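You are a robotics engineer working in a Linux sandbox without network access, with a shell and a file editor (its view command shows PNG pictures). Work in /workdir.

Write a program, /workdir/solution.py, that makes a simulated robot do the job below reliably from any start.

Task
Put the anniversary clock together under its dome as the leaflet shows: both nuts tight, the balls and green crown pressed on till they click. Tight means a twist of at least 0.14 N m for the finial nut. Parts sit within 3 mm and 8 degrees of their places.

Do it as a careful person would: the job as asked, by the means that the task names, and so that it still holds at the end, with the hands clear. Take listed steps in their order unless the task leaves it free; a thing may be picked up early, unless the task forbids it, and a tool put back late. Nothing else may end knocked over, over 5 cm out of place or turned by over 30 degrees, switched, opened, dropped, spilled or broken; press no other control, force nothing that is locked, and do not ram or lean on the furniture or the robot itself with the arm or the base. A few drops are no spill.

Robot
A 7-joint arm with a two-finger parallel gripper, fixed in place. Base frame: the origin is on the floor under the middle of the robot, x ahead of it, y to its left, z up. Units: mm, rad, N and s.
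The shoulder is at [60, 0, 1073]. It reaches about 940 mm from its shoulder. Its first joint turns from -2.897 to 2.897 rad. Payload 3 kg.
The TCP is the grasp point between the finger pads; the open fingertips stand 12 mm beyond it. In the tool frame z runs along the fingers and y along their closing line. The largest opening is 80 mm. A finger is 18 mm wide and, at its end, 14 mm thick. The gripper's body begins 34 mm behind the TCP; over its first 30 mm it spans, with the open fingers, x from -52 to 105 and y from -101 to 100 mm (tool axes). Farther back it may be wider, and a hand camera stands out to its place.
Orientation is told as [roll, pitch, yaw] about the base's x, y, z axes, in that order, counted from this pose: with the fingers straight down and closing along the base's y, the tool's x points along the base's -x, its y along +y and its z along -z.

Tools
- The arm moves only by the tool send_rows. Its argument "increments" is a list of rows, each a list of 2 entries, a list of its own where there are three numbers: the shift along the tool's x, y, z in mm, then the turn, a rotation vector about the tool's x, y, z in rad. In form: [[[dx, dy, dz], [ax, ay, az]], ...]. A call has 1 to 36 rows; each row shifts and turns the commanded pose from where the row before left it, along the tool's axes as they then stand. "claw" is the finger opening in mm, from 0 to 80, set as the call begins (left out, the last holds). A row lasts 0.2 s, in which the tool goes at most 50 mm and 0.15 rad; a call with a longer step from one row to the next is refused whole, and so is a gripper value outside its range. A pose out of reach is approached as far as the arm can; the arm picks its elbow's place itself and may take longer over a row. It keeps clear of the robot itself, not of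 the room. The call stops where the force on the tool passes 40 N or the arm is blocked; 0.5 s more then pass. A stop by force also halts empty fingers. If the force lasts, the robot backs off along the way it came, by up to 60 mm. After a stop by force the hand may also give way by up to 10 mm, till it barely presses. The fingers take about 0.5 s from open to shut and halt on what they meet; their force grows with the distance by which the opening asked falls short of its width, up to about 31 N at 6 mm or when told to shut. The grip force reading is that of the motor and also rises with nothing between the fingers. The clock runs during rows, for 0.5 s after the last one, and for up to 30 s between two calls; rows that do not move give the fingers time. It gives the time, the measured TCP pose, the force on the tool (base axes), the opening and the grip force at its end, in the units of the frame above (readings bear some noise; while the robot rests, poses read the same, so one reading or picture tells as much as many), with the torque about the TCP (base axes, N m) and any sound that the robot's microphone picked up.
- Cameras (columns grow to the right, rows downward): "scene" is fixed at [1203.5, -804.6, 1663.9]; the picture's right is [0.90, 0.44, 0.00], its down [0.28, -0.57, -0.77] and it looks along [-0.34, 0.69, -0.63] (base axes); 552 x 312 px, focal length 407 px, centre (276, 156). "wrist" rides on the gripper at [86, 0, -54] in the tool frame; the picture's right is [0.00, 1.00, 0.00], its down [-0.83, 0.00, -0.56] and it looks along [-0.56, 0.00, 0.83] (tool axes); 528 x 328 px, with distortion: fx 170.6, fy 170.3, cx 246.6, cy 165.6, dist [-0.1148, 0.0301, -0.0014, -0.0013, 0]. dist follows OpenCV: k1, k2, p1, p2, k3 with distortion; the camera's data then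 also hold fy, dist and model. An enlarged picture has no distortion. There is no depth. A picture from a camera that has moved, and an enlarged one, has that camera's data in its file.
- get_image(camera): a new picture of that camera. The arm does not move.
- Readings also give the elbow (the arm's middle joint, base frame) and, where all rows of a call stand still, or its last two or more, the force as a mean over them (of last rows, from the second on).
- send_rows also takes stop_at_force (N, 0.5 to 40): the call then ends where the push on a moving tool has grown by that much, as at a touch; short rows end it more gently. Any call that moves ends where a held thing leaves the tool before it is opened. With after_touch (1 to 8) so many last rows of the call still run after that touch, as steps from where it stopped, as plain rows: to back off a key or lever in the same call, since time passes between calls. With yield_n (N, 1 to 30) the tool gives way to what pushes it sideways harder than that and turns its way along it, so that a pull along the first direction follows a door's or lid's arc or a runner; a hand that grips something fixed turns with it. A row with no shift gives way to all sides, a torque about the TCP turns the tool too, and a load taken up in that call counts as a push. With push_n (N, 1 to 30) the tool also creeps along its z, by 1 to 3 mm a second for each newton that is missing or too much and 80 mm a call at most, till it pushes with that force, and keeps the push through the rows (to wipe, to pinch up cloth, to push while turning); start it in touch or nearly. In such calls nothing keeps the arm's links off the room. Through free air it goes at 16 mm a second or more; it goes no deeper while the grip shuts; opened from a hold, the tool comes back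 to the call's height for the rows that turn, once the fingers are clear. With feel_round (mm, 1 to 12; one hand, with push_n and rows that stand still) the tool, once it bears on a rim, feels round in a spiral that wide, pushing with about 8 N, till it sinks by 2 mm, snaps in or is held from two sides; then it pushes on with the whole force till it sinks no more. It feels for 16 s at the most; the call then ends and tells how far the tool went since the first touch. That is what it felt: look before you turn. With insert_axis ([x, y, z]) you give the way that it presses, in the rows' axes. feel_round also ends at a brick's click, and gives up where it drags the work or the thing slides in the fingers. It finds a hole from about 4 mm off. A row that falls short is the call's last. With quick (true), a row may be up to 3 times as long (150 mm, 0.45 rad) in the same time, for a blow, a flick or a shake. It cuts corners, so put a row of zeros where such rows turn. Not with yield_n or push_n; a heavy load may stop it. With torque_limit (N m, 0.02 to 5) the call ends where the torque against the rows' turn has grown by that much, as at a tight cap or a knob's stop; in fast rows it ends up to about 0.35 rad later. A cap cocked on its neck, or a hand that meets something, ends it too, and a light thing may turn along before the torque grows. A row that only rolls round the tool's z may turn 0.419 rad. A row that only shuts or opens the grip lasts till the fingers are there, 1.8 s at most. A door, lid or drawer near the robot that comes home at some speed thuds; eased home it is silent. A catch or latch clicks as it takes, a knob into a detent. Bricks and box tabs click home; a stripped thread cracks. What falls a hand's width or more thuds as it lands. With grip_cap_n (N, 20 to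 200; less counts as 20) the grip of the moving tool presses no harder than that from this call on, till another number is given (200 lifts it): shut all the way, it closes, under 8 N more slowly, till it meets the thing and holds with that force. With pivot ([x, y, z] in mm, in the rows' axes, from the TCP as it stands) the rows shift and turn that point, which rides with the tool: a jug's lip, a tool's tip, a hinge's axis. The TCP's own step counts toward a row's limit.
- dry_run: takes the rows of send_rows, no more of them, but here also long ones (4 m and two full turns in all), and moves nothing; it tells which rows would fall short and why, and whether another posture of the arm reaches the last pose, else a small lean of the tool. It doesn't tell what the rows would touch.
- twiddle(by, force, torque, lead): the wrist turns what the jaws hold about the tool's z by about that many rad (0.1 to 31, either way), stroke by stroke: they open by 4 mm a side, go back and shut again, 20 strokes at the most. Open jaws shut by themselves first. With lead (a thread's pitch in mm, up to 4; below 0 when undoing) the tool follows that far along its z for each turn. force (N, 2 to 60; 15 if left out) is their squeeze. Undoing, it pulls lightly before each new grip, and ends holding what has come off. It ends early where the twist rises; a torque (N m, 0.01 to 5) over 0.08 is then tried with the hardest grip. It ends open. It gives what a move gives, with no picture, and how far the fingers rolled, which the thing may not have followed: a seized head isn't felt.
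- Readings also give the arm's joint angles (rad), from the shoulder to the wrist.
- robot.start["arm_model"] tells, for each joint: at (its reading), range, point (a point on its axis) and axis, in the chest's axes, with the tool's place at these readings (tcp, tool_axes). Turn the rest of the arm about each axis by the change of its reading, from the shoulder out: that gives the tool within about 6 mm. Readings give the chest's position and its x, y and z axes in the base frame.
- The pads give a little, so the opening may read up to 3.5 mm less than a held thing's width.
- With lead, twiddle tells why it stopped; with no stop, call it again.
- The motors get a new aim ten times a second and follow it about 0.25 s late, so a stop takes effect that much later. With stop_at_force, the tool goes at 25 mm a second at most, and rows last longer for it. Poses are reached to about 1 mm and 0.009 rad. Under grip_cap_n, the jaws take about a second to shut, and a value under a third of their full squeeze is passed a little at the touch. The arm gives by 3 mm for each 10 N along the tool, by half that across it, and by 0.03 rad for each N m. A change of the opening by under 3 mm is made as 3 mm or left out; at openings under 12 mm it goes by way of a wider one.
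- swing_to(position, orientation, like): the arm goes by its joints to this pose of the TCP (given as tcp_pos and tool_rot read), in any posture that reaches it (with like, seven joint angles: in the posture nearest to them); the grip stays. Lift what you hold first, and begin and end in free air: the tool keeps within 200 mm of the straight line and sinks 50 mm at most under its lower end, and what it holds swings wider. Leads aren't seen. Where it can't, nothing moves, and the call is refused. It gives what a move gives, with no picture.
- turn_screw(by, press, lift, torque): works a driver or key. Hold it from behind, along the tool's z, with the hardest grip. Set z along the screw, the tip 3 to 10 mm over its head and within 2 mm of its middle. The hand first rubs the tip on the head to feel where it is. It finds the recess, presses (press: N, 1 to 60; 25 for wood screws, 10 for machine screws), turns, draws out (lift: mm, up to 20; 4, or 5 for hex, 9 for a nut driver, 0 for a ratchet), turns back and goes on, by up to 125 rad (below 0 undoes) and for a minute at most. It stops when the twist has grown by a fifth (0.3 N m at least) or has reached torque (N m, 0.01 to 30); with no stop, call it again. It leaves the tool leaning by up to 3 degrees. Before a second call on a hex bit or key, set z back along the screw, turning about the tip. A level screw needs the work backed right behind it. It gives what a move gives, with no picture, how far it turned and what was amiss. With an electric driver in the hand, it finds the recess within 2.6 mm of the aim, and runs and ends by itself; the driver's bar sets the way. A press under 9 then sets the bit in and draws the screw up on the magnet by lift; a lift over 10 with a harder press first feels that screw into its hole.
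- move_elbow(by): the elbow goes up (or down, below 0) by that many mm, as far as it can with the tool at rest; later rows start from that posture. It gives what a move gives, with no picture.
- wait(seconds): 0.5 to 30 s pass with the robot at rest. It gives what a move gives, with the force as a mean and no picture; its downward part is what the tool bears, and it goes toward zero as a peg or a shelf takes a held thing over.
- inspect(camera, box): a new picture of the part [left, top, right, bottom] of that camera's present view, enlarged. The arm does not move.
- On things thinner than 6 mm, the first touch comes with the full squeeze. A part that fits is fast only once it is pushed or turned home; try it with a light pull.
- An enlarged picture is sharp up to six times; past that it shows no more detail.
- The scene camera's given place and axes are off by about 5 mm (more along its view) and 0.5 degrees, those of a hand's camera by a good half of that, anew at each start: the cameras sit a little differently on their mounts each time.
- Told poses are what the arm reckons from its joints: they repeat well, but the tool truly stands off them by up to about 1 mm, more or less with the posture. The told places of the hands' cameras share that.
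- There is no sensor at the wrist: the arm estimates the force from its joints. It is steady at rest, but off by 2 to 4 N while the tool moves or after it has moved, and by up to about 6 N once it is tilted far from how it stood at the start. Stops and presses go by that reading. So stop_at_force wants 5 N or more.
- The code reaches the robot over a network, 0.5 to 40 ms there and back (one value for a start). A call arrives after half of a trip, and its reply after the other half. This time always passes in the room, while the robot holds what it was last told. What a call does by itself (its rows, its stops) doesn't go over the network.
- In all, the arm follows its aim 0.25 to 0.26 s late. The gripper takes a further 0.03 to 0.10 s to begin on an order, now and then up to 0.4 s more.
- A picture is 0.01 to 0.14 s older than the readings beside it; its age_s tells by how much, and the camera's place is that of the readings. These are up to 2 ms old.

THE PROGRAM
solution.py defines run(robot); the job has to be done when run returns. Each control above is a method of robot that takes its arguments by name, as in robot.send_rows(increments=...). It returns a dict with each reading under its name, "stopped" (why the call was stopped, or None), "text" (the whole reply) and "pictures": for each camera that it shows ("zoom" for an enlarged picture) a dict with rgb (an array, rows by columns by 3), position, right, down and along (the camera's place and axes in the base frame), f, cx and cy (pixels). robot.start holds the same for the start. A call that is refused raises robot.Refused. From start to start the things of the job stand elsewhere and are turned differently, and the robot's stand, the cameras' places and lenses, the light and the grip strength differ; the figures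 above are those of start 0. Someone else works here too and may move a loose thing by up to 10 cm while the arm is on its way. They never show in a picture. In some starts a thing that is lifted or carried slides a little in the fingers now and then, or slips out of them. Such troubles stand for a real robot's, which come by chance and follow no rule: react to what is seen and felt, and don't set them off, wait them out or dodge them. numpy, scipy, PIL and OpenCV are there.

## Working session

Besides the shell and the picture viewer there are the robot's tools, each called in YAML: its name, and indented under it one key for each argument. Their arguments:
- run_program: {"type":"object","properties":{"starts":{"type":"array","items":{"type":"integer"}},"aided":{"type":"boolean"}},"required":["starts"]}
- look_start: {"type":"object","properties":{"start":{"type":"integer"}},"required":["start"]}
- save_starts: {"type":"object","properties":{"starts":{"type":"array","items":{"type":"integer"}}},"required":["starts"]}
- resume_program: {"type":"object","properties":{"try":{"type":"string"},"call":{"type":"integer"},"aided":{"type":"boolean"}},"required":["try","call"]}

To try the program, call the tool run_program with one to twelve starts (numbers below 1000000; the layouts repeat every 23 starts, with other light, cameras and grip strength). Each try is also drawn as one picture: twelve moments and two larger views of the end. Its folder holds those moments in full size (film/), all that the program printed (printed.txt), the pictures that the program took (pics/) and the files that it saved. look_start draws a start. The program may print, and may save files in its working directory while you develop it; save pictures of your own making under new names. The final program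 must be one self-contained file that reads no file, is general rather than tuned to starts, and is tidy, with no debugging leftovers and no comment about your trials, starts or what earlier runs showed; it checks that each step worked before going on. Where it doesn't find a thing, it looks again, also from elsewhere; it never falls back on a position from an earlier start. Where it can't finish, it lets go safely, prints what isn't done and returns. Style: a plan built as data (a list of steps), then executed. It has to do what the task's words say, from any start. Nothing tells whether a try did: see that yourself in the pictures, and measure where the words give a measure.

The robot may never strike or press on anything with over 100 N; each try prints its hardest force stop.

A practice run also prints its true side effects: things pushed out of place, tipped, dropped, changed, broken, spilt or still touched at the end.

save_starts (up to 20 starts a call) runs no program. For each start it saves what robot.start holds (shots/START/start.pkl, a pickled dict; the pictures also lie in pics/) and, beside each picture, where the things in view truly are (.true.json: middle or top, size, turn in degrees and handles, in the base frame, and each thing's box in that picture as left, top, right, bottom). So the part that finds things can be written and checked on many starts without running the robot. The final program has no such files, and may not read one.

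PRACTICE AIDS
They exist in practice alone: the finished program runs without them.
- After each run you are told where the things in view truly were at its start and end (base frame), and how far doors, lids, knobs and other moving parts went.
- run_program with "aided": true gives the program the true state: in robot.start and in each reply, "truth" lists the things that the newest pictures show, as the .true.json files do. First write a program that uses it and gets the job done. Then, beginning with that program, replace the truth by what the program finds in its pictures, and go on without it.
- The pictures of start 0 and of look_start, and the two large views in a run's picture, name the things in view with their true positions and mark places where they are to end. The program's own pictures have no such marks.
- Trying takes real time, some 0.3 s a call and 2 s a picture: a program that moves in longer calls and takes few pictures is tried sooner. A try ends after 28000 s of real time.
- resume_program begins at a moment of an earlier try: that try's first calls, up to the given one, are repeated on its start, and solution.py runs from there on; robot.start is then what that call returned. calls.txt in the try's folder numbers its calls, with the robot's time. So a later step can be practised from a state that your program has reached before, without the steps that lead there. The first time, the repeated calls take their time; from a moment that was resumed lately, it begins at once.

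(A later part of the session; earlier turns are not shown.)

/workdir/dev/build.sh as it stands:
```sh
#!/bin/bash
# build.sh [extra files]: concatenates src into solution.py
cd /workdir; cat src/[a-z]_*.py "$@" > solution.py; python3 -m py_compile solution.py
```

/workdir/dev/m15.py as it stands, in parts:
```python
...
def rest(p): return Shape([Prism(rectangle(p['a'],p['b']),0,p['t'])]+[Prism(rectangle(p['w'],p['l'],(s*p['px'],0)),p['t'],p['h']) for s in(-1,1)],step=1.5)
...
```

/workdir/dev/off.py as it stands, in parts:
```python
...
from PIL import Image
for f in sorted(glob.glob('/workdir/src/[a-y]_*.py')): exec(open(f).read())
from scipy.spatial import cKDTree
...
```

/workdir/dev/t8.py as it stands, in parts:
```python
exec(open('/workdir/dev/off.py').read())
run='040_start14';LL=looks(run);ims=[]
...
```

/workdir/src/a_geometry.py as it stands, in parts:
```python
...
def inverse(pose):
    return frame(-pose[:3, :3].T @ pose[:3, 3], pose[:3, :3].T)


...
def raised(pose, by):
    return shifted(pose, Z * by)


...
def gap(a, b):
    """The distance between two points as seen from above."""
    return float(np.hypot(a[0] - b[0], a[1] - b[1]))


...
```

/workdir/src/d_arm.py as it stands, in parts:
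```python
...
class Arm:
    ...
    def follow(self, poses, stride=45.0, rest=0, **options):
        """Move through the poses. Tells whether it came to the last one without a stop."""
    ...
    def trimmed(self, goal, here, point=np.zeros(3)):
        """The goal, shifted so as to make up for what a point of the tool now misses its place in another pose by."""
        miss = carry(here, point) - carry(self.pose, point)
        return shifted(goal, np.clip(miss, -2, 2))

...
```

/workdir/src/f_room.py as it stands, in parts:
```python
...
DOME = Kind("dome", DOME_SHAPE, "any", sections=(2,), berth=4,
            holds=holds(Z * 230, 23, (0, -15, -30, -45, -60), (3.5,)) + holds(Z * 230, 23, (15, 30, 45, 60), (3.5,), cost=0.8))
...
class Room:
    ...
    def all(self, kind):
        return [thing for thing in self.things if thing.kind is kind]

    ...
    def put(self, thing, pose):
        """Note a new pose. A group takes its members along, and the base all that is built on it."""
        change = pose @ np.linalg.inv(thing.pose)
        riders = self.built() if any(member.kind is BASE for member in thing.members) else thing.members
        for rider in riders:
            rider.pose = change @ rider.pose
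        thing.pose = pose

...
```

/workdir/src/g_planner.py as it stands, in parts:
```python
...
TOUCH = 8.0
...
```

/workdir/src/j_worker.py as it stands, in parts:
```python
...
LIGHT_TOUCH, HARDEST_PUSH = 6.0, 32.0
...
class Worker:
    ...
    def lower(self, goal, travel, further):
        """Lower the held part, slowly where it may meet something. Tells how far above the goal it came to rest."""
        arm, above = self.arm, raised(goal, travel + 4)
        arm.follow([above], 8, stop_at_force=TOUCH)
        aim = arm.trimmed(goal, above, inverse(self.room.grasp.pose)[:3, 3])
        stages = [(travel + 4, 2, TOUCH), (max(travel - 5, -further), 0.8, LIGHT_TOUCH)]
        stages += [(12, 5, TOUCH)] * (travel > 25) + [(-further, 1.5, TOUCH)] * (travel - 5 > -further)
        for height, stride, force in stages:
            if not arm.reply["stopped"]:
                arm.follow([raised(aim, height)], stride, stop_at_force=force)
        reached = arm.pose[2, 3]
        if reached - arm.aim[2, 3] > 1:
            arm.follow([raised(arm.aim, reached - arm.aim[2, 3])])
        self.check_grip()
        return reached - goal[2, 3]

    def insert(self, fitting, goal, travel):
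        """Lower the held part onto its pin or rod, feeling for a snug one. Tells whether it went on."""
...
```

```bash
cd /workdir && cat src/i_eyes.py && cat src/f_room.py
```

```text
# ---------------------------------------------------------------------------
# Looking: over the whole table, and at single things from close by
# ---------------------------------------------------------------------------

AGREES = 0.25
OVERVIEW_HEIGHT = 390.0
OVERVIEW_BOXES = [(left, top, left + 200, top + 124) for left in (47, 247) for top in (0, 120)]


class Eyes:
    def __init__(self, arm, camera, room, planner):
        self.arm, self.camera, self.room, self.planner = arm, camera, room, planner
        self.foot = np.array([*arm.joints.shoulder[:2], room.table])
        self.sector = self.table_sector(View(arm.robot.start["pictures"]["scene"]))

    def table_sector(self, view):
        """The first and last heading from the robot under which the table, the bluest thing there, lies in reach."""
        headings = np.radians(np.arange(-150, 151, 2))
        pixels = view.project(self.foot + np.arange(350, 901, 25)[:, None] * np.array([[level(way)] for way in headings]))
        blue = sample(view.tones, pixels)[..., 1] < np.percentile(view.tones[..., 1], 8) + 0.13
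        found = headings[(blue & view.shows(pixels)).mean(1) > 0.25]
        return (found.min(), found.max()) if len(found) > 15 else (headings.min(), headings.max())

    def overlook(self, way, distance):
        self.planner.travel(hand_at(self.foot + level(way) * distance + Z * OVERVIEW_HEIGHT, way, 0.3))
        self.camera.take()

    def chart(self, first, last, distance):
        """Picture the table from a row of high viewpoints between two headings."""
        ways = np.linspace(first, last, int(np.ceil((last - first) / 0.45)) + 1)
        views = []
        for way in ways if self.arm.angles[0] < ways.mean() else ways[::-1]:
            self.overlook(way, distance)
            views += [self.camera.take(box) for box in OVERVIEW_BOXES]
        return Chart(views, table_tones(views), self.room.table)

    def charts(self, near=None):
        """Charts from ever other viewpoints, the first round a given point, each with the score to ask for in it."""
        if near is not None:
            way = heading(near - self.foot)
            yield self.chart(way - 0.25, way + 0.25, np.clip(gap(near, self.foot) - 30, 400, 640)), 1.0
        for inset, distance in ((0.2, 585), (0.05, 640), (0.35, 450)):
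            yield self.chart(self.sector[0] + inset, self.sector[1] - inset, distance), 0.65

    def survey(self):
        """Learn how the camera sits, and find everything on the table."""
        arm, camera, room = self.arm, self.camera, self.room
        arm.follow([raised(arm.pose, max(room.table + OVERVIEW_HEIGHT - arm.pose[2, 3], 0))])
        self.overlook(np.mean(self.sector), 585)
        for opening in (24, 80):
            arm.grip(opening)
            camera.sight_fingers()
        camera.find_fingers()
        camera.calibrate()
        wanted = sum(SEARCH_ROUNDS, ())
        for chart, least in self.charts():
            room.bare_points = np.r_[room.bare_points, chart.bare_points()]
            search(chart, room, wanted, least)
            if not room.missing(wanted):
                break
        if room.missing(PARTS):
            raise Trouble("not found: " + ", ".join(kind.name for kind in room.missing(PARTS)))
        base = room.all(BASE)[0]
        views = [self.look_at(base) for _ in self.tour(base, 3, 260)]
        base.pose = camera.calibrate(self.locate(base, views)[0], views)
        base.built, base.fast, base.doubt = True, True, 0.0
        for thing in room.standing(base):
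            thing.pose = raised(thing.pose, base.pose[2, 3] - room.table)
        room.table = base.pose[2, 3]

    def find_again(self, thing):
        """Search for a lost thing, first where it last was."""
        room = self.room
        for chart, least in self.charts(thing.middle):
            if thing.members:
                clock = room.group(BASE)
                chart.cover(room.standing(*room.built()))
                score, found = max(candidates(chart, clock.kind, room) or [(0, None)], key=lambda entry: entry[0])
                if score > least:
                    twins = [found.pose @ quarter(k) for k in (0, 2)]
                    room.put(clock, min(twins, key=lambda pose: angle_between(pose[:3, 0], clock.pose[:3, 0])))
                    return
            else:
                search(chart, room, [thing.kind], least)
                if not room.missing([thing.kind]):
                    return
        raise Trouble(f"the {thing.kind.name} can't be found")

    def tour(self, thing, count, distance=None, **options):
        """Take the hand to some viewpoints on the thing, pausing at each."""
        viewpoints = self.planner.viewpoints(thing, distance or 150 + 1.2 * thing.kind.shape.radius, **options)
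        for pose, angles in itertools.islice(viewpoints, count + 4):
            try:
                self.planner.travel(pose, angles)
            except NoWay:
                continue
            yield pose
            count -= 1
            if not count:
                return

    def look_at(self, thing, border=12):
        """An enlarged picture of the thing from where the hand is."""
        view = self.camera.aimed_at(thing.corners, border)
        if self.room.held:
            self.room.held.pose = self.camera.tool_in(view) @ inverse(self.room.grasp.pose)
        view.screens += [(other.kind.shape, other.pose) for other in self.room.things
                         if other is not thing and other not in thing.members and other.kind is not DOME]
        return view

    def in_sight(self, thing):
        points = carry(thing.pose, thing.kind.shape.skin[::5])
        return self.camera.lens.shows(self.camera.pixels_from(self.arm.pose, points)).mean() > (
            0.2 if thing.kind is LEAFLET else 0.6)

    def neighbours(self, thing):
        """The loose things that the hand comes near when it takes this one."""
        return [other for other in self.room.standing(thing, *self.room.built())
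                if distance_from(other, [thing.middle])[0] < (125 if other.kind.shape.high[2] > 40 else 45)]

    def locate(self, thing, views):
        """The pose near its present one in which a standing thing suits the pictures best, and how well each agrees."""
        shape, pose = thing.looks, thing.pose
        spin = 1.0 * (thing.kind.turns < ROUND or thing.tilt > 0.1)
        sink, lean = (0.7 if thing.built or thing.kind is BASE else 0.3), 0.0
        if thing.kind is PLATFORM and not thing.built and props_under(thing, self.room.things):
            sink, lean = 2.0, 0.05
        elif any(member.kind is PENDULUM for member in thing.members):
            pose, lean = frame(pose[:3, 3], Z * heading(pose[:3, 0])), 0.01
        pose = best_match(shape, swung(pose, Z, thing.middle, 1.3 / shape.radius, 4 if spin else 0), views,
                          flat_grid(8, 0.5), 0.7 if len(views) > 1 else 0.4)
        slips = [own_slip(shape, pose, view) for view in views] if len(views) > 1 else None
        return refine(shape, pose, views, [3, 3, sink, lean, lean, spin * 3 / shape.radius], reaches=(0.8, 0.5, 0.3),
                      slips=slips, slacks=[0.6] * len(views) if slips else None)

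    def measure(self, thing, viewpoints=0):
        """Measure a thing and its neighbours from some new viewpoints, or else from where the hand is.
        What seems to be gone gets a look of its own before it counts as lost."""
        watched = {other: [] for other in [thing] + self.neighbours(thing)}
        for _ in self.tour(thing, viewpoints) if viewpoints else [None]:
            for other, views in watched.items():
                if other is thing or self.in_sight(other):
                    views.append(self.look_at(other))
        if not watched[thing]:
            if thing.doubt >= GLIMPSED:
                self.room.lose(thing)
            raise NoWay(f"there is no view of the {thing.kind.name}")
        gone = [other for other, views in watched.items() if views and not self.update(other, views)]
        doubted = [other for other in gone if other is not thing or not viewpoints]
        here, angles = self.arm.aim, self.arm.angles
        for other in doubted:
            views = [self.look_at(other) for _ in self.tour(other, 2)]
            if views and self.update(other, views):
                gone.remove(other)
        for other in gone:
            self.room.lose(other)
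        if gone:
            raise Trouble(f"the {gone[0].kind.name} is not where it was")
        if doubted and not viewpoints:
            self.planner.travel(here, angles)

    def update(self, thing, views):
        """Note the pose that the pictures give. Tells whether they show the thing there."""
        views = [view for view in views if len(view.outline(thing.looks, thing.pose)[0]) > 25]
        if not views:
            return True
        pose, supports = self.locate(thing, views)
        if supports[-1] < AGREES and np.mean(supports) < 1.5 * AGREES:
            return False
        self.room.put(thing, pose)
        thing.doubt = min(thing.doubt, 0.5 if len(views) > 1 else 1.5)
        return True

    def check_held(self):
        """Measure how the held part sits in the fingers: it may have slid down or swung about the closing line."""
        thing = self.room.held
        thing.pose = self.arm.pose @ inverse(self.room.grasp.pose)
        view = self.look_at(thing, 20)
        shape, tool = thing.kind.shape, self.camera.tool_in(view)
        pads, closing = carry(tool, Z * 3.5), tool[:3, 1]
        slides = np.arange(-10, 14, 0.4)[:, None] * unit(closing * closing[2] - Z)
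        swing, best = 0.05 * (thing.kind is not BALL), (AGREES, None)
        for count in (4, 20) if swing else (0,):
            pose = best_match(shape, swung(thing.pose, closing, pads, min(1.2 / shape.radius, 0.06), count), [view], slides, 0.3)
            pose, (support,) = refine(shape, pose, [view], [2, 0.2, 2, swing / 10, swing, swing / 10], tool[:3, :3], pads)
            best = max(best, (support, pose), key=lambda entry: entry[0])
            if support > 0.62:
                break
        if best[1] is not None:
            thing.pose, self.room.grasp = best[1], Hold(inverse(best[1]) @ tool, self.room.grasp.width)

    def height_over(self, part, highest=12.0):
        """How far above its noted pose a built-in part shows. Raises where it doesn't show there at all."""
        shape, views = part.kind.shape, [self.look_at(part, 20)]
        shifts = grid(*[np.arange(-1, 1.1, 0.5)] * 2, np.arange(-3, highest + 0.1, 0.5))
        for again in range(3):
            if again:
                self.measure(self.room.group(PENDULUM if part.kind in (PENDULUM, BALL) else BASE), 2)
                views = [self.look_at(part, 20) for _ in self.tour(part, 1 + again)]
            pose = best_match(shape, [part.pose], views, shifts * (1 + again, 1 + again, 1), 0.3)
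            height = pose[2, 3] - part.pose[2, 3]
            if edge_support(shape, pose, views)[0] > AGREES and (abs(height) < 1.6 or again):
                return height
        self.room.lose(part)
        raise Trouble(f"the {part.kind.name} is not on the clock")

    def hole_of(self, ball):
        """The way that a ball's hole points; None where it shows from no side."""
        self.measure(ball, 2)
        views = [self.look_at(ball) for _ in self.tour(ball, 2)]
        views += [self.look_at(ball) for _ in self.tour(ball, 8, 200, pitches=(-0.2, -0.35), row=0.45)]
        hole, support = find_hole(ball.pose, views)
        return hole if support > 0.36 else None


# ---------------------------------------------------------------------------
# Kinds of things, the ways to hold them, and what is known to stand where
# ---------------------------------------------------------------------------

ROUND = 24
GLIMPSED = 4.0
UPRIGHT, LYING = np.eye(4), frame(turn=Y * np.pi / 2)


@dataclass(eq=False)
class Hold:
    """A way to hold a part: the tool's pose in the part's frame, and the part's width there.
    play: how much narrower the part may turn out, where the fingertips only just reach its widest place."""
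    pose: np.ndarray
    width: float
    cost: float = 0.0
    play: float = 0.0


def holds(point, width, leans, depths, spins=range(0, 360, 360 // ROUND), cost=0.0, asides=(0,)):
    """Holds across a part's axis. The hand spins about the axis and leans (degrees) about its closing line; the
    gripped point lies one of the depths beyond the TCP (the first is the best) and maybe aside from the pads' middle."""
    return [Hold(frame(point, Z * np.radians(spin)) @ frame(turn=Y * np.radians(lean)) @ frame(turn=HAND_DOWN)
                 @ frame((aside, 0, -depth)), width, cost + 0.05 * abs(depth - depths[0]))
            for spin in spins for lean in leans for depth in depths for aside in asides]


@dataclass(eq=False)
class Kind:
    """turns: in how many equal steps about its axis it fits alike. rests: the turns in which it can lie.
    sections: the heights at which its colour is looked for. berth: the room to leave round it.
    holds: those to build it in with. pinch_at: where else it can be held to move it on the table."""
    name: str
    shape: Shape
    colour: str = "brass"
    count: int = 1
    turns: int = ROUND
    rests: tuple = (UPRIGHT,)
    either_way_up: bool = False
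    sections: tuple = ()
    berth: float = 0.0
    holds: list = field(default_factory=list)
    pinch_at: tuple = ()


BASE = Kind("base", BASE_SHAPE, turns=2, sections=(8,))
PENDULUM = Kind("pendulum", PENDULUM_SHAPE, turns=4, pinch_at=(Z * 48,),
                holds=holds(Z * 48, 14.7, (0, -15, 15, -30, 30, 45), (3.5,)))
BALL = Kind("ball", BALL_SHAPE, "pale", 4, sections=(12,), pinch_at=(Z * 8.3,),
            holds=holds(Z * 8.3, 19, (-10, 10, -17, 17, -25, 25, 35), (5, 7.5))
            + holds(Z * 8.3, 19, (-12, 12, 20), (7,), cost=0.7, asides=(-3.5, 3.5)))
FOOT = Kind("foot", FOOT_SHAPE, count=2, rests=(UPRIGHT, LYING), either_way_up=True, pinch_at=(Z * 7,),
            holds=holds(Z * 6, 21, (0, -15, 15), (7.5, 9.5)) + holds(Z * 7.5, 21, (-30, 30), (9,))
            + holds(Z * 6, 21, (-90, 90, -60, 60), (3.5, 7), cost=0.5))
PILLAR = Kind("pillar", PILLAR_SHAPE, "green", 2, rests=(UPRIGHT, LYING), either_way_up=True,
              pinch_at=(Z * 9, Z * 31, Z * 53), holds=holds(Z * 53, 15.7, (0, -90, 90), (3.5, 6))
              + holds(Z * 53, 15.7, (-15, 15, -30, 30, 45, 60, -60), (3.5, 7.5), cost=0.2))
PLATFORM = Kind("platform", PLATFORM_SHAPE, turns=2, sections=(3,), pinch_at=((-13, 0, 11), (13, 0, 11)),
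                holds=holds(Z * 2, 34, (0, -15, 15), (11, 12.5), (0, 180))
                + holds(Z * 11, 31, (0, -15, 15, -30, 30), (7, 9.5), (90, 270), cost=0.5)
                + holds(Z * 2, 34, (0,), (11, 12.5), (0, 180), cost=0.8, asides=(-28, 28)))
NUT = Kind("nut", NUT_SHAPE, count=2, rests=(UPRIGHT, LYING), pinch_at=(Z * 6.4, Z * 20),
           holds=holds(Z * 6.4, 19, (0, -90, 90), (3.5, 7))
           + holds(Z * 6.4, 19, (-75, 75, -60, 60), (5, 7.5), cost=1.0) + holds(Z * 6.4, 19, (45, -45), (5, 7.5), cost=2.2))
MOVEMENT = Kind("movement", MOVEMENT_SHAPE, "any", turns=1, sections=(6, 30, 55), pinch_at=(Z * 81.7,),
                holds=holds(Z * 54, 32.8, (0, -15, 15, -30, 30), (3.5,), (0, 180))
                + holds(Z * 41, 60, (-28, 28), (6,), (90, 270), cost=0.8))
CROWN = Kind("crown", CROWN_SHAPE, "green", rests=(UPRIGHT, frame(turn=Y * np.radians(97))), pinch_at=(Z * 7, Z * 19),
             holds=holds(Z * 9, 17, (0, -90, 90), (3.5, 5.5, 7))
             + holds(Z * 9, 17, (-75, 75, -60, 60, 45, -45), (5.5, 8), cost=1.0))
DOME = Kind("dome", DOME_SHAPE, "any", sections=(2,), berth=4,
            holds=holds(Z * 230, 23, (0, -15, -30, -45, -60), (3.5,)) + holds(Z * 230, 23, (15, 30, 45, 60), (3.5,), cost=0.8))
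BOARD = Kind("board", BOARD_SHAPE, "wood", turns=2)
REST = Kind("rest", REST_SHAPE, "any", turns=2, sections=(4,))
LEAFLET = Kind("leaflet", LEAFLET_SHAPE, "pale", turns=1, sections=(4,), berth=3)
COLUMN = Kind("robot's own column", Shape([Lathe([(100, -333), (100, 70)])], step=10.0), berth=10)
PARTS = (BASE, PENDULUM, BALL, FOOT, PILLAR, PLATFORM, NUT, MOVEMENT, CROWN, DOME)


@dataclass(eq=False)
class Thing:
    """doubt: by how far its pose may be off. built: it is on the clock. fast: nothing more is to be done to it.
    members: the things that it stands for, where it is a group. righted: a ball whose hole showed from no side."""
    kind: Kind
    pose: np.ndarray
    doubt: float = 0.0
    built: bool = False
    fast: bool = False
    members: tuple = ()
    righted: bool = False

    @property
    def middle(self):
        return carry(self.pose, self.kind.shape.middle)

    @property
    def corners(self):
        return carry(self.pose, np.concatenate(self.kind.shape.hulls))

    @property
    def looks(self):
        return LOOSE_BALL_SHAPE if self.kind is BALL and not self.built else self.kind.shape

    @property
    def tilt(self):
        return angle_between(self.pose[:3, 2], Z)


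def beyond(corners, points):
    """How far the points lie outside the outline round some corners, as seen from above."""
    outline = cv2.convexHull(np.float32(corners[:, :2]))
    return -np.array([cv2.pointPolygonTest(outline, (float(x), float(y)), True) for x, y, _ in points])


def distance_from(thing, points):
    return beyond(thing.corners, points)


def pinches(thing):
    """Holds from any side on a thing as it lies, closing about square on its surface."""
    skin, found = carry(thing.pose, thing.kind.shape.skin), []
    for rank, point in enumerate(carry(thing.pose, np.reshape(thing.kind.pinch_at, (-1, 3)))):
        for yaw, pitch, depth in grid(np.radians(range(0, 360, 15)), np.radians([0, -15, 15, -30, 30, 40]), (5, 8)):
            tool = hand_at(point, yaw, pitch) @ frame(-Z * depth)
            x, y, z = carry(inverse(tool), skin).T
            across = y[(np.abs(x) < 9) & (z < 12) & (z > -5)]
            inner = y[(np.abs(x) < 8) & (z < 9.5) & (z > -5)]
            askew = abs(np.sin(2 * angle_between(tool[:3, 1], thing.pose[:3, 2])))
            if askew < 0.6 and len(inner):
                play = np.ptp(across) - np.ptp(inner)
                cost = 1 + 2 * askew + 2 * abs(tool[:3, 1] @ thing.pose[:3, 2]) + 0.3 * rank + 0.05 * depth + 1.5 * (play > 4)
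                found.append(Hold(inverse(thing.pose) @ tool @ frame(Y * (across.min() + across.max()) / 2), np.ptp(across),
                                  cost, play))
    return found


class Room:
    """The things on the table, and the one in the hand with the hold on it. bare_points: where the table was seen.
    lost: what is to be searched for. mistaken: what was glimpsed from afar, and was not there at a closer look."""

    def __init__(self):
        self.table = 740.0
        self.things, self.lost, self.mistaken = [], [], []
        self.bare_points = np.zeros((0, 3))
        self.held, self.grasp = None, None

    def all(self, kind):
        return [thing for thing in self.things if thing.kind is kind]

    def loose(self, kind):
        return [thing for thing in self.all(kind) if not thing.built]

    def built(self):
        return [thing for thing in self.things if thing.built]

    def missing(self, kinds):
        return [kind for kind in kinds if len(self.all(kind)) < kind.count]

    def standing(self, *without):
        return [thing for thing in self.things if thing is not self.held and thing not in without]

    def group(self, kind):
        """As one thing: the pendulum with its balls, or the base with all that is fixed to it."""
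        root = self.all(kind)[0]
        members = [thing for thing in self.built()
                   if (thing.kind in (PENDULUM, BALL)) == (kind is PENDULUM) and thing.kind is not DOME]
        pieces = [(thing.kind.shape, inverse(root.pose) @ thing.pose) for thing in members]
        shape = Shape([solid for shape, pose in pieces for solid in placed(shape.solids, pose)],
                      [mark for shape, pose in pieces for mark in placed(shape.marks, pose)], kind.shape.step)
        return Thing(replace(kind, shape=shape), root.pose, built=True, members=tuple(members))

    def put(self, thing, pose):
        """Note a new pose. A group takes its members along, and the base all that is built on it."""
        change = pose @ np.linalg.inv(thing.pose)
        riders = self.built() if any(member.kind is BASE for member in thing.members) else thing.members
        for rider in riders:
            rider.pose = change @ rider.pose
        thing.pose = pose

    def lose(self, thing):
        """Note that a thing is not where it was thought to be."""
        self.lost.append(thing)
        if thing.doubt >= GLIMPSED:
            self.mistaken.append(thing)
        if thing in self.things:
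            self.things.remove(thing)
        if thing is self.held:
            self.held = None


class Obstacles:
    """Things and the table, as something to keep clear of."""

    FAR = 25.0

    def __init__(self, things, table, berth=lambda thing: thing.kind.berth + thing.doubt):
        self.table = table
        self.things = [(thing.middle, thing.kind.shape.radius, carry(thing.pose, thing.kind.shape.skin), berth(thing))
                       for thing in things]

    def clearance(self, shape, pose):
        """The least gap between the shape at this pose and the things."""
        middle, least = carry(pose, shape.middle), self.FAR
        for centre, radius, skin, berth in self.things:
            if np.linalg.norm(centre - middle) < shape.radius + radius + berth + self.FAR:
                least = min(least, shape.outside(pose, skin, least + berth).min() - berth)
        return least

    def headroom(self, shape, poses):
        """The gap between the shape and the table at each pose, less an allowance for errors in its turn."""
        corners = np.concatenate(shape.hulls)
        heights = poses[..., 2, :3] @ corners.T + poses[..., 2, 3:] - 0.025 * np.linalg.norm(corners, axis=1)
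        return heights.min(-1) - self.table

    def link_clearance(self, links):
        """The least gap between the forearm, given as points, and the table or the things."""
        least = links[..., 2].min() - self.table
        for centre, radius, skin, berth in self.things:
            near = links[np.linalg.norm(links - centre, axis=-1) < radius + LINK_RADIUS + berth + self.FAR]
            if len(near):
                least = min(least, cdist(near, skin[::4]).min() - berth)
        return least - LINK_RADIUS
```

```bash
cd /workdir && for r in runs/039* runs/040* runs/041*; do echo "== $r"; awk '/===== set the dome/{p=1} /===== look the clock/{p=0} p' $r/trace.txt | grep "update base\|insert ->\|height dome\|held dome" | sed 's/tilt.*//; s/, /,/g; s/   # //' | tail -7 | cut -c1-110; done
```

```text
== runs/039_start0
update base 2 True [0.73,0.71] [725.72,289.8,739.81] ERR [-0.3,-0.2,-0.7] 
held dome [0.69] in tool [113.81,1.5,203.57] [-0.49,-0.01,-0.87] ERR [-1.2,-0.2,-1.2] 
held dome [0.76] in tool [112.43,1.49,204.32] [-0.49,-0.01,-0.87] ERR [-0.8,-0.3,-0.6] 
update base 1 True [0.78] [726.08,290.93,739.96] ERR [0.1,0.9,-0.5] 
insert -> True dome [-0.38,-2.1,-0.47]
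update base 2 True [0.64,0.63] [725.51,290.06,739.48] ERR [-0.5,0.1,-1.0] 
height dome -0.5 ERR [-1.5,0.1,-0.4] 
== runs/039_start1
== runs/039_start15
update base 2 True [0.74,0.71] [538.97,249.97,739.37] ERR [-0.0,1.0,-1.1] 
held dome [0.65] in tool [0.72,-0.83,231.65] [-0.01,0.0,-1.0] ERR [1.2,2.0,2.0] 
held dome [0.54] in tool [-0.95,-0.61,239.75] [-0.0,0.0,-1.0] ERR [0.2,0.3,-6.6] 
update base 1 True [0.5] [539.99,249.52,739.79] ERR [1.0,0.5,-0.7] 
insert -> True dome [0.19,0.85,-2.75]
update base 2 True [0.59,0.63] [539.28,250.07,739.73] ERR [0.3,1.1,-0.8] 
height dome -0.5 ERR [0.3,-0.9,-0.1] 
== runs/039_start2
update base 2 True [0.71,0.71] [642.48,225.41,739.31] ERR [0.5,0.4,-1.2] 
held dome [0.69] in tool [58.86,1.1,225.3] [-0.25,-0.0,-0.97] ERR [-1.0,0.4,-0.0] 
held dome [0.69] in tool [57.43,0.92,225.67] [-0.25,-0.0,-0.97] ERR [-0.7,-0.1,0.5] 
update base 1 True [0.49] [643.43,225.61,739.08] ERR [1.4,0.6,-1.4] 
insert -> True dome [-0.65,-0.66,0.75]
height dome 1.0 ERR [-0.6,0.6,-0.8] 
== runs/039_start4
update base 2 True [0.71,0.7] [549.96,415.34,740.88] ERR [-1.0,1.3,0.3] 
held dome [0.68] in tool [162.54,0.5,166.26] [-0.7,-0.0,-0.71] ERR [-0.4,1.4,-0.8] 
held dome [0.63] in tool [162.08,0.52,166.69] [-0.7,-0.0,-0.71] ERR [-0.7,0.5,-0.9] 
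update base 1 True [0.63] [549.96,415.34,740.88] ERR [-1.0,1.3,0.3] 
insert -> True dome [3.17,-0.52,-0.14]
height dome -1.0 ERR [-3.0,1.3,0.6] 
== runs/039_start7
== runs/040_start1
update base 2 True [0.71,0.7] [301.63,488.98,739.81] ERR [0.6,-0.0,-0.7] 
held dome [0.73] in tool [59.62,0.57,224.65] [-0.25,-0.0,-0.97] ERR [-0.2,-0.4,-0.2] 
held dome [0.68] in tool [59.62,0.27,224.66] [-0.25,-0.0,-0.97] ERR [-0.2,-1.4,0.3] 
update base 1 True [0.5] [301.98,489.1,739.71] ERR [1.0,0.1,-0.8] 
insert -> True dome [-1.42,-0.89,0.15]
height dome -1.0 ERR [1.0,0.1,-0.1] 
== runs/040_start14
== runs/040_start18
update base 2 True [0.74,0.71] [643.63,-398.86,738.47] ERR [0.6,0.1,-2.0] 
held dome [0.73] in tool [59.32,-0.28,225.78] [-0.25,0.0,-0.97] ERR [-0.7,0.8,-1.4] 
held dome [0.65] in tool [55.61,-0.09,226.61] [-0.24,0.0,-0.97] ERR [-0.4,0.4,-1.2] 
update base 1 True [0.51] [644.25,-399.44,738.4] ERR [1.2,-0.4,-2.1] 
insert -> True dome [0.85,0.11,0.75]
update base 2 True [0.6,0.65] [643.71,-398.69,738.21] ERR [0.7,0.3,-2.3] 
height dome 1.5 ERR [-2.3,1.3,-1.9] 
== runs/040_start21
update base 2 True [0.65,0.6] [506.12,107.21,739.56] ERR [0.1,0.2,-0.9] 
held dome [0.71] in tool [113.93,0.63,201.36] [-0.5,-0.0,-0.87] ERR [-0.9,-0.2,-0.8] 
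held dome [0.59] in tool [112.8,0.81,202.12] [-0.49,-0.0,-0.87] ERR [0.7,-0.5,-0.2] 
update base 1 True [0.72] [505.31,106.66,739.69] ERR [-0.7,-0.3,-0.8] 
insert -> True dome [-0.82,0.33,-0.15]
height dome -0.5 ERR [0.3,-0.3,-0.2] 
== runs/040_start22
update base 2 True [0.72,0.73] [602.05,230.68,739.76] ERR [1.1,0.7,-0.7] 
held dome [0.71] in tool [162.06,-0.68,166.68] [-0.7,0.0,-0.71] ERR [-0.1,-0.5,0.5] 
held dome [0.66] in tool [160.37,-1.21,168.42] [-0.69,0.0,-0.72] ERR [1.2,0.2,-0.4] 
update base 1 True [0.66] [602.05,230.68,739.76] ERR [1.1,0.7,-0.7] 
insert -> True dome [-0.92,-1.55,0.48]
height dome 0.0 ERR [2.1,0.7,-0.1] 
== runs/040_start7
update base 2 True [0.73,0.68] [489.96,621.9,738.07] ERR [-0.0,-1.1,-2.4] 
held dome [0.77] in tool [60.0,0.85,225.49] [-0.26,-0.0,-0.97] ERR [-0.8,-1.2,-1.9] 
held dome [0.71] in tool [56.55,0.64,226.37] [-0.24,-0.0,-0.97] ERR [-0.5,-0.8,-1.7] 
update base 1 True [0.51] [490.07,621.95,738.33] ERR [0.1,-1.0,-2.2] 
insert -> True dome [-0.23,0.66,0.05]
height dome -0.5 ERR [-0.9,-2.0,-1.5] 
== runs/041_start0
update base 2 True [0.72,0.74] [720.28,269.84,739.29] ERR [-0.7,-0.2,-1.2] 
held dome [0.68] in tool [59.2,-0.29,229.43] [-0.26,0.0,-0.97] ERR [1.1,0.3,-3.8] 
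held dome [0.49] in tool [57.82,0.32,223.72] [-0.26,-0.0,-0.97] ERR [-0.0,-0.9,1.8] 
update base 1 True [0.5] [721.04,270.75,739.11] ERR [0.0,0.8,-1.4] 
insert -> True dome [-1.72,-0.32,2.32]
update base 2 True [0.61,0.66] [720.4,270.04,738.83] ERR [-0.6,0.0,-1.7] 
height dome 1.0 ERR [1.4,0.0,-1.0] 
== runs/041_start11
update base 2 True [0.73,0.74] [498.52,501.67,739.62] ERR [-0.5,-1.3,-0.9] 
held dome [0.68] in tool [-0.59,0.81,237.51] [0.0,-0.0,-1.0] ERR [-2.5,-0.1,-4.6] 
held dome [0.65] in tool [4.01,0.87,232.03] [-0.01,-0.0,-1.0] ERR [-0.4,-0.2,0.8] 
update base 1 True [0.63] [497.69,501.59,738.92] ERR [-1.3,-1.4,-1.6] 
insert -> True dome [1.2,1.43,1.42]
height dome -1.0 ERR [-1.3,-1.4,-0.9] 
== runs/041_start13
update base 2 True [0.7,0.72] [678.15,-280.02,740.69] ERR [-0.9,1.0,0.2] 
update base 2 True [0.65,0.72] [678.22,-279.97,740.57] ERR [-0.8,1.0,0.1] 
held dome [0.62] in tool [162.32,0.32,167.25] [-0.7,-0.0,-0.71] ERR [0.0,0.6,-0.4] 
held dome [0.64] in tool [162.16,0.12,167.35] [-0.7,-0.0,-0.71] ERR [0.3,0.3,-0.1] 
update base 1 True [0.64] [678.22,-279.97,740.57] ERR [-0.8,1.0,0.1] 
insert -> True dome [0.24,-1.58,-0.49]
height dome -1.0 ERR [0.2,1.0,0.7] 
== runs/041_start14
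update base 2 True [0.69,0.63] [556.99,238.32,739.79] ERR [-0.0,0.3,-0.7] 
held dome [0.68] in tool [114.33,-1.6,201.85] [-0.5,0.01,-0.87] ERR [-0.2,-0.3,-0.2] 
held dome [0.6] in tool [113.79,-1.42,201.84] [-0.5,0.01,-0.87] ERR [0.3,-0.2,-0.1] 
update base 1 True [0.72] [556.45,237.52,739.83] ERR [-0.5,-0.5,-0.7] 
insert -> True dome [2.14,-0.52,-0.04]
height dome -1.0 ERR [-2.5,0.5,-0.0] 
== runs/041_start6
== runs/041_start9
held dome [0.73] in tool [160.9,0.38,166.37] [-0.7,-0.0,-0.71] ERR [-0.6,-0.3,-0.3] 
update base 2 True [0.72,0.71] [477.77,360.96,739.91] ERR [-1.2,-0.0,-0.6] 
held dome [0.65] in tool [-1.79,0.17,238.46] [0.01,-0.0,-1.0] ERR [-1.4,2.1,-3.7] 
held dome [0.67] in tool [1.02,-0.09,233.62] [0.0,0.0,-1.0] ERR [-0.5,-0.4,0.3] 
update base 1 True [0.57] [476.04,361.51,739.73] ERR [-3.0,0.5,-0.8] 
insert -> True dome [0.8,-0.12,0.65]
height dome 0.0 ERR [0.0,-0.5,-0.1] 
```

```bash
cd /workdir && cat > /tmp/e8.py <<'E'
import sys;sys.path.insert(0,'/workdir/dev')
def rep(f,a,b):
    p='/workdir/src/'+f;s=open(p).read();assert s.count(a)==1,(f,a[:60],s.count(a));open(p,'w').write(s.replace(a,b))
rep('j_worker.py','''        """Lower the held part, slowly where it may meet something. Tells how far above the goal it came to rest."""
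        arm, above = self.arm, raised(goal, travel + 4)
        arm.follow([above], 8, stop_at_force=TOUCH)
        aim = arm.trimmed(goal, above, inverse(self.room.grasp.pose)[:3, 3])
        stages = [(travel + 4, 2, TOUCH), (max(travel - 5, -further), 0.8, LIGHT_TOUCH)]
        stages += [(12, 5, TOUCH)] * (travel > 25) + [(-further, 1.5, TOUCH)] * (travel - 5 > -further)
        for height, stride, force in stages:
            if not arm.reply["stopped"]:
                arm.follow([raised(aim, height)], stride, stop_at_force=force)
''','''        """Lower the held part, slowly where it may meet something. A stage at the height of the one before makes up
        for the arm's miss there. Tells how far above the goal the part came to rest."""
        arm, aim, last_height = self.arm, goal, None
        stages = [(travel + 4, 8, TOUCH), (travel + 4, 2, TOUCH), (max(travel - 5, -further), 0.8, LIGHT_TOUCH)]
        stages += [(12, 5, TOUCH)] * (3 if travel > 100 else travel > 25) + [(-further, 1.5, TOUCH)] * (travel - 5 > -further)
        for height, stride, force in stages:
            if height == last_height:
                aim = arm.trimmed(aim, raised(goal, height), inverse(self.room.grasp.pose)[:3, 3])
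            arm.follow([raised(aim, height)], stride, stop_at_force=force)
            last_height = height
            if arm.reply["stopped"]:
                break
''')
rep('i_eyes.py','''        """Note the pose that the pictures give. Tells whether they show the thing there."""
''','''        """Note the pose that the pictures give; through the held dome, only a plain change.
        Tells whether they show the thing there."""
''')
rep('i_eyes.py','''        self.room.put(thing, pose)
        thing.doubt = min(''','''        if self.room.held not in self.room.all(DOME) or gap(pose[:3, 3], thing.pose[:3, 3]) > 5:
            self.room.put(thing, pose)
        thing.doubt = min(''')
E
python3 /tmp/e8.py && dev/build.sh dev/z_dev.py && rm -rf runs/03[0-7]*/pics runs/02*/pics runs/01*/pics
```

```text
(no output)
```

run_program:
  starts: [12,16,17,19,43,29]
  aided: true

```text
start 12: the program ran to its end; ended at 1254 s after 678 calls; force stops 0; side effects: none; picture: runs/042_start12/film.png
truly, at the start (base frame, mm): clock base middle [662.0, 215.0, 801.0], turned 34.0 degrees; pendulum middle [545.0, 335.0, 769.0], turned -50.0 degrees; pillar foot middle [365.0, 503.0, 746.0], turned -9.0 degrees; clock pillar middle [535.0, 484.0, 771.0], turned -96.0 degrees; pillar foot middle [588.0, 441.0, 746.0], turned -7.0 degrees; clock pillar middle [845.0, 195.0, 771.0], turned -98.0 degrees; clock platform middle [775.0, 4.0, 759.0], turned -50.0 degrees; clock movement middle [810.0, 277.0, 781.0], turned 49.0 degrees; glass dome middle [967.0, 38.0, 860.0], turned -2.0 degrees; pendulum ball middle [561.0, 535.0, 749.0], turned 101.0 degrees; pendulum ball middle [387.0, 325.0, 760.0], turned 91.0 degrees; pendulum ball middle [328.0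, 306.0, 760.0], turned 100.0 degrees; finial nut middle [613.0, 47.0, 749.0], turned 106.0 degrees; finial nut middle [801.0, -184.0, 749.0], turned 54.0 degrees; clock crown middle [413.0, 440.0, 748.0], turned -5.0 degrees; clock parts board middle [411.0, 296.0, 749.0], turned -45.0 degrees
truly, at the end (base frame, mm): clock base middle [662.0, 215.0, 801.0], turned 33.0 degrees; pendulum middle [663.0, 214.0, 804.0], turned 31.0 degrees; clock pillar middle [703.0, 241.0, 814.0], turned -123.0 degrees; clock pillar middle [623.0, 188.0, 814.0], turned 56.0 degrees; clock platform middle [663.0, 214.0, 852.0], turned -147.0 degrees; clock movement middle [663.0, 214.0, 891.0], turned 33.0 degrees; glass dome middle [664.0, 215.0, 882.0], turned 121.0 degrees; finial nut middle [622.0, 188.0, 865.0], turned -115.0 degrees; finial nut middle [702.0, 241.0, 865.0], turned -79.0 degrees; clock crown middle [663.0, 214.0, 940.0], turned 125.0 degrees
calls 678 pics 223 real 1634s cpu 132s mem 445

start 16: the program ran to its end; ended at 8 s after 9 calls; force stops 0; side effects: none; picture: runs/042_start16/film.png
truly, at the start (base frame, mm): clock base middle [458.0, 543.0, 801.0], turned -86.0 degrees; pendulum middle [289.0, 642.0, 769.0], turned -61.0 degrees; pillar foot middle [50.0, 660.0, 757.0], turned -133.0 degrees; clock pillar middle [279.0, 513.0, 771.0], turned 100.0 degrees; pillar foot middle [191.0, 740.0, 746.0], turned 49.0 degrees; clock pillar middle [263.0, 779.0, 771.0], turned 30.0 degrees; clock platform middle [605.0, 67.0, 747.0], turned 46.0 degrees; clock movement middle [614.0, 320.0, 781.0], turned -135.0 degrees; glass dome middle [803.0, 314.0, 860.0], turned 89.0 degrees; pendulum ball middle [65.0, 742.0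, 749.0], turned -166.0 degrees; pendulum ball middle [201.0, 428.0, 749.0], turned -78.0 degrees; pendulum ball middle [167.0, 459.0, 749.0], turned -114.0 degrees; pendulum ball middle [281.0, 728.0, 749.0], turned 30.0 degrees; finial nut middle [668.0, 516.0, 749.0], turned -41.0 degrees; finial nut middle [512.0, 329.0, 749.0], turned 5.0 degrees; clock crown middle [368.0, 742.0, 748.0], turned 114.0 degrees
truly, at the end (base frame, mm): clock base middle [458.0, 543.0, 801.0], turned -86.0 degrees; pendulum middle [289.0, 642.0, 769.0], turned -61.0 degrees; pillar foot middle [50.0, 660.0, 757.0], turned -133.0 degrees; clock pillar middle [279.0, 513.0, 771.0], turned 100.0 degrees; pillar foot middle [191.0, 740.0, 746.0], turned 49.0 degrees; clock pillar middle [263.0, 779.0, 771.0], turned 30.0 degrees; clock platform middle [605.0, 67.0, 747.0], turned 46.0 degrees; clock movement middle [614.0, 320.0, 781.0], turned -135.0 degrees; glass dome middle [803.0, 314.0, 860.0], turned 89.0 degrees; pendulum ball middle [65.0, 742.0, 749.0], turned -166.0 degrees; pendulum ball middle [201.0, 428.0, 749.0], turned -78.0 degrees; pendulum ball middle [167.0, 459.0, 749.0], turned -114.0 degrees; pendulum ball middle [281.0, 728.0, 749.0], turned 30.0 degrees; finial nut middle [668.0, 516.0, 749.0], turned -41.0 degrees; finial nut middle [512.0, 329.0, 749.0], turned 5.0 degrees; clock crown middle [368.0, 742.0, 748.0], turned 114.0 degrees
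[1] trouble (find the parts): there is no clear way for the arm
[2] trouble (find the parts): there is no clear way for the arm
[3] trouble (find the parts): there is no clear way for the arm
[4] trouble (find the parts): there is no clear way for the arm
[5] trouble (find the parts): there is no clear way for the arm
[6] trouble (find the parts): there is no clear way for the arm
[7] trouble (find the parts): there is no clear way for the arm
[8] trouble (find the parts): there is no clear way for the arm
[9] could not stand clear: there is no clear way for the arm
[9] not done: find the parts; make room round the base; put the pendulum on the centre pin; press ball 1 onto the pendulum; press ball 2 onto the pendulum; press ball 3 onto the pendulum; press ball 4 onto the pendulum; square the pendulum; put foot 1 on its rod; put foot 2 on its rod; put pillar 1 on its rod; put pillar 2 on its rod; lay the platform on the pillars; screw nut 1 tight; screw nut 2 tight; stand the movement on the platform; press the crown onto the movement; set the dome over the clock; look the clock over; stand clear
calls 9 pics 0 real 7s cpu 1s mem 99

start 17: the program ran to its end; ended at 1410 s after 802 calls; force stops 0; side effects: none; picture: runs/042_start17/film.png
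truly, at the start (base frame, mm): clock base middle [510.0, 550.0, 801.0], turned 160.0 degrees; pendulum middle [376.0, 439.0, 769.0], turned -14.0 degrees; pillar foot middle [247.0, 732.0, 746.0], turned -169.0 degrees; clock pillar middle [274.0, 522.0, 771.0], turned -76.0 degrees; pillar foot middle [218.0, 676.0, 746.0], turned -38.0 degrees; clock pillar middle [180.0, 526.0, 782.0], turned 56.0 degrees; clock platform middle [578.0, 53.0, 747.0], turned -26.0 degrees; clock movement middle [635.0, 459.0, 781.0], turned 43.0 degrees; glass dome middle [733.0, 286.0, 860.0], turned -41.0 degrees; pendulum ball middle [245.0, 436.0, 749.0], turned -163.0 degrees; pendulum ball middle [259.0, 371.0, 749.0], turned -3.0 degrees; pendulum ball middle [134.0, 656.0, 760.0], turned 126.0 degrees; pendulum ball middle [305.0, 774.0, 749.0], turned 110.0 degrees; finial nut middle [554.0, 214.0, 749.0], turned -176.0 degrees; finial nut middle [619.0, 140.0, 749.0], turned -104.0 degrees; clock crown middle [145.0, 496.0, 748.0], turned 85.0 degrees
truly, at the end (base frame, mm): clock base middle [509.0, 550.0, 801.0], turned 160.0 degrees; pendulum middle [509.0, 550.0, 804.0], turned 71.0 degrees; clock pillar middle [463.0, 567.0, 814.0], turned -96.0 degrees; clock pillar middle [554.0, 534.0, 814.0], turned 18.0 degrees; clock platform middle [508.0, 551.0, 852.0], turned -20.0 degrees; clock movement middle [509.0, 550.0, 891.0], turned -20.0 degrees; glass dome middle [508.0, 551.0, 882.0], turned -17.0 degrees; finial nut middle [554.0, 534.0, 865.0], turned -131.0 degrees; finial nut middle [463.0, 566.0, 865.0], turned 139.0 degrees; clock crown middle [509.0, 551.0, 940.0], turned -105.0 degrees; platform rest middle [467.0, 269.0, 749.0], turned -45.0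 degrees
calls 802 pics 267 real 1797s cpu 132s mem 567

start 19: the program ran to its end; ended at 1295 s after 695 calls; force stops 0; side effects: none; picture: runs/042_start19/film.png
truly, at the start (base frame, mm): clock base middle [474.0, 409.0, 801.0], turned -43.0 degrees; pendulum middle [372.0, 690.0, 769.0], turned -41.0 degrees; pillar foot middle [221.0, 682.0, 746.0], turned -130.0 degrees; clock pillar middle [582.0, 527.0, 771.0], turned -19.0 degrees; pillar foot middle [331.0, 320.0, 746.0], turned 164.0 degrees; clock pillar middle [637.0, 445.0, 771.0], turned -70.0 degrees; clock platform middle [588.0, 203.0, 752.0], turned -135.0 degrees; clock movement middle [440.0, 252.0, 781.0], turned 134.0 degrees; glass dome middle [707.0, 78.0, 860.0], turned -122.0 degrees; pendulum ball middle [400.0, 602.0, 749.0], turned -164.0 degrees; pendulum ball middle [401.0, 514.0, 749.0], turned 121.0 degrees; pendulum ball middle [268.0, 552.0, 749.0], turned -179.0 degrees; pendulum ball middle [532.0, 307.0, 749.0], turned 146.0 degrees; finial nut middle [619.0, 353.0, 749.0], turned 158.0 degrees; finial nut middle [717.0, 420.0, 749.0], turned -80.0 degrees; clock crown middle [114.0, 487.0, 748.0], turned -166.0 degrees
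truly, at the end (base frame, mm): clock base middle [474.0, 408.0, 801.0], turned -44.0 degrees; pendulum middle [475.0, 408.0, 804.0], turned 48.0 degrees; pillar foot middle [440.0, 441.0, 777.0], turned -158.0 degrees; clock pillar middle [440.0, 442.0, 814.0], turned -20.0 degrees; clock pillar middle [509.0, 375.0, 814.0], turned -69.0 degrees; clock platform middle [474.0, 407.0, 852.0], turned -44.0 degrees; clock movement middle [474.0, 408.0, 891.0], turned 137.0 degrees; glass dome middle [473.0, 407.0, 882.0], turned -90.0 degrees; pendulum ball middle [494.0, 391.0, 789.0], turned -85.0 degrees; pendulum ball middle [455.0, 425.0, 789.0], turned -154.0 degrees; pendulum ball middle [457.0, 389.0, 789.0], turned 1.0 degrees; finial nut middle [509.0, 375.0, 865.0], turned -91.0 degrees; finial nut middle [440.0, 441.0, 865.0], turned 111.0 degrees; clock crown middle [474.0, 408.0, 940.0], turned -163.0 degrees
calls 695 pics 234 real 1705s cpu 131s mem 473

start 43: the program ran to its end; ended at 1273 s after 725 calls; force stops 0; side effects: none; picture: runs/042_start43/film.png
truly, at the start (base frame, mm): clock base middle [523.0, 349.0, 801.0], turned 149.0 degrees; pendulum middle [402.0, 244.0, 769.0], turned -10.0 degrees; pillar foot middle [346.0, 554.0, 746.0], turned -42.0 degrees; clock pillar middle [249.0, 639.0, 771.0], turned -93.0 degrees; pillar foot middle [211.0, 607.0, 746.0], turned 76.0 degrees; clock pillar middle [207.0, 408.0, 771.0], turned -84.0 degrees; clock platform middle [766.0, 330.0, 747.0], turned 71.0 degrees; clock movement middle [619.0, 452.0, 781.0], turned -65.0 degrees; glass dome middle [898.0, 180.0, 860.0], turned -16.0 degrees; pendulum ball middle [346.0, 639.0, 749.0], turned -11.0 degrees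; pendulum ball middle [339.0, 424.0, 760.0], turned -101.0 degrees; pendulum ball middle [292.0, 610.0, 749.0], turned -11.0 degrees; pendulum ball middle [689.0, 397.0, 749.0], turned -80.0 degrees; finial nut middle [778.0, 62.0, 749.0], turned -77.0 degrees; finial nut middle [658.0, 292.0, 749.0], turned -144.0 degrees; clock crown middle [560.0, 502.0, 748.0], turned 7.0 degrees
truly, at the end (base frame, mm): clock base middle [520.0, 351.0, 801.0], turned 150.0 degrees; pendulum middle [520.0, 352.0, 804.0], turned 62.0 degrees; clock pillar middle [562.0, 328.0, 814.0], turned -143.0 degrees; clock pillar middle [478.0, 376.0, 814.0], turned -113.0 degrees; clock platform middle [520.0, 352.0, 852.0], turned 150.0 degrees; clock movement middle [520.0, 351.0, 891.0], turned -30.0 degrees; glass dome middle [519.0, 351.0, 882.0], turned 164.0 degrees; finial nut middle [562.0, 328.0, 865.0], turned -36.0 degrees; finial nut middle [478.0, 375.0, 865.0], turned 96.0 degrees; clock crown middle [520.0, 351.0, 940.0], turned -107.0 degrees; clock parts board middle [309.0, 459.0, 749.0], turned -49.0 degrees
calls 725 pics 272 real 1658s cpu 147s mem 463

start 29: the program ran to its end; ended at 1398 s after 766 calls; force stops 0; side effects: none; picture: runs/042_start29/film.png
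truly, at the start (base frame, mm): clock base middle [417.0, 531.0, 801.0], turned -70.0 degrees; pendulum middle [197.0, 395.0, 769.0], turned -35.0 degrees; pillar foot middle [151.0, 736.0, 746.0], turned -72.0 degrees; clock pillar middle [347.0, 349.0, 771.0], turned -94.0 degrees; pillar foot middle [234.0, 624.0, 746.0], turned -111.0 degrees; clock pillar middle [122.0, 423.0, 771.0], turned 143.0 degrees; clock platform middle [531.0, 87.0, 747.0], turned 25.0 degrees; clock movement middle [608.0, 479.0, 781.0], turned -32.0 degrees; glass dome middle [656.0, 260.0, 860.0], turned 4.0 degrees; pendulum ball middle [246.0, 785.0, 749.0], turned 83.0 degrees; pendulum ball middle [305.0, 670.0, 749.0], turned 132.0 degrees; pendulum ball middle [257.0, 337.0, 749.0], turned -155.0 degrees; pendulum ball middle [99.0, 656.0, 760.0], turned -134.0 degrees; finial nut middle [275.0, 467.0, 749.0], turned 115.0 degrees; finial nut middle [554.0, 402.0, 749.0], turned -177.0 degrees; clock crown middle [158.0, 456.0, 748.0], turned 51.0 degrees
truly, at the end (base frame, mm): clock base middle [415.0, 531.0, 801.0], turned -70.0 degrees; pendulum middle [415.0, 531.0, 804.0], turned 20.0 degrees; clock pillar middle [431.0, 485.0, 814.0], turned -93.0 degrees; clock pillar middle [399.0, 576.0, 814.0], turned 117.0 degrees; clock platform middle [415.0, 530.0, 852.0], turned 109.0 degrees; clock movement middle [415.0, 530.0, 891.0], turned -70.0 degrees; glass dome middle [416.0, 531.0, 882.0], turned 39.0 degrees; pendulum ball middle [424.0, 507.0, 789.0], turned 166.0 degrees; pendulum ball middle [406.0, 555.0, 789.0], turned -106.0 degrees; pendulum ball middle [391.0, 522.0, 789.0], turned -174.0 degrees; finial nut middle [431.0, 486.0, 865.0], turned -94.0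 degrees; finial nut middle [399.0, 576.0, 865.0], turned 144.0 degrees; clock crown middle [415.0, 530.0, 940.0], turned -159.0 degrees; platform rest middle [396.0, 269.0, 749.0], turned -45.0 degrees
[95] trouble (press ball 1 onto the pendulum): the fingers did not get hold of the ball
[105] trouble (press ball 1 onto the pendulum): the ball is not where it was
calls 766 pics 266 real 1779s cpu 152s mem 518
```

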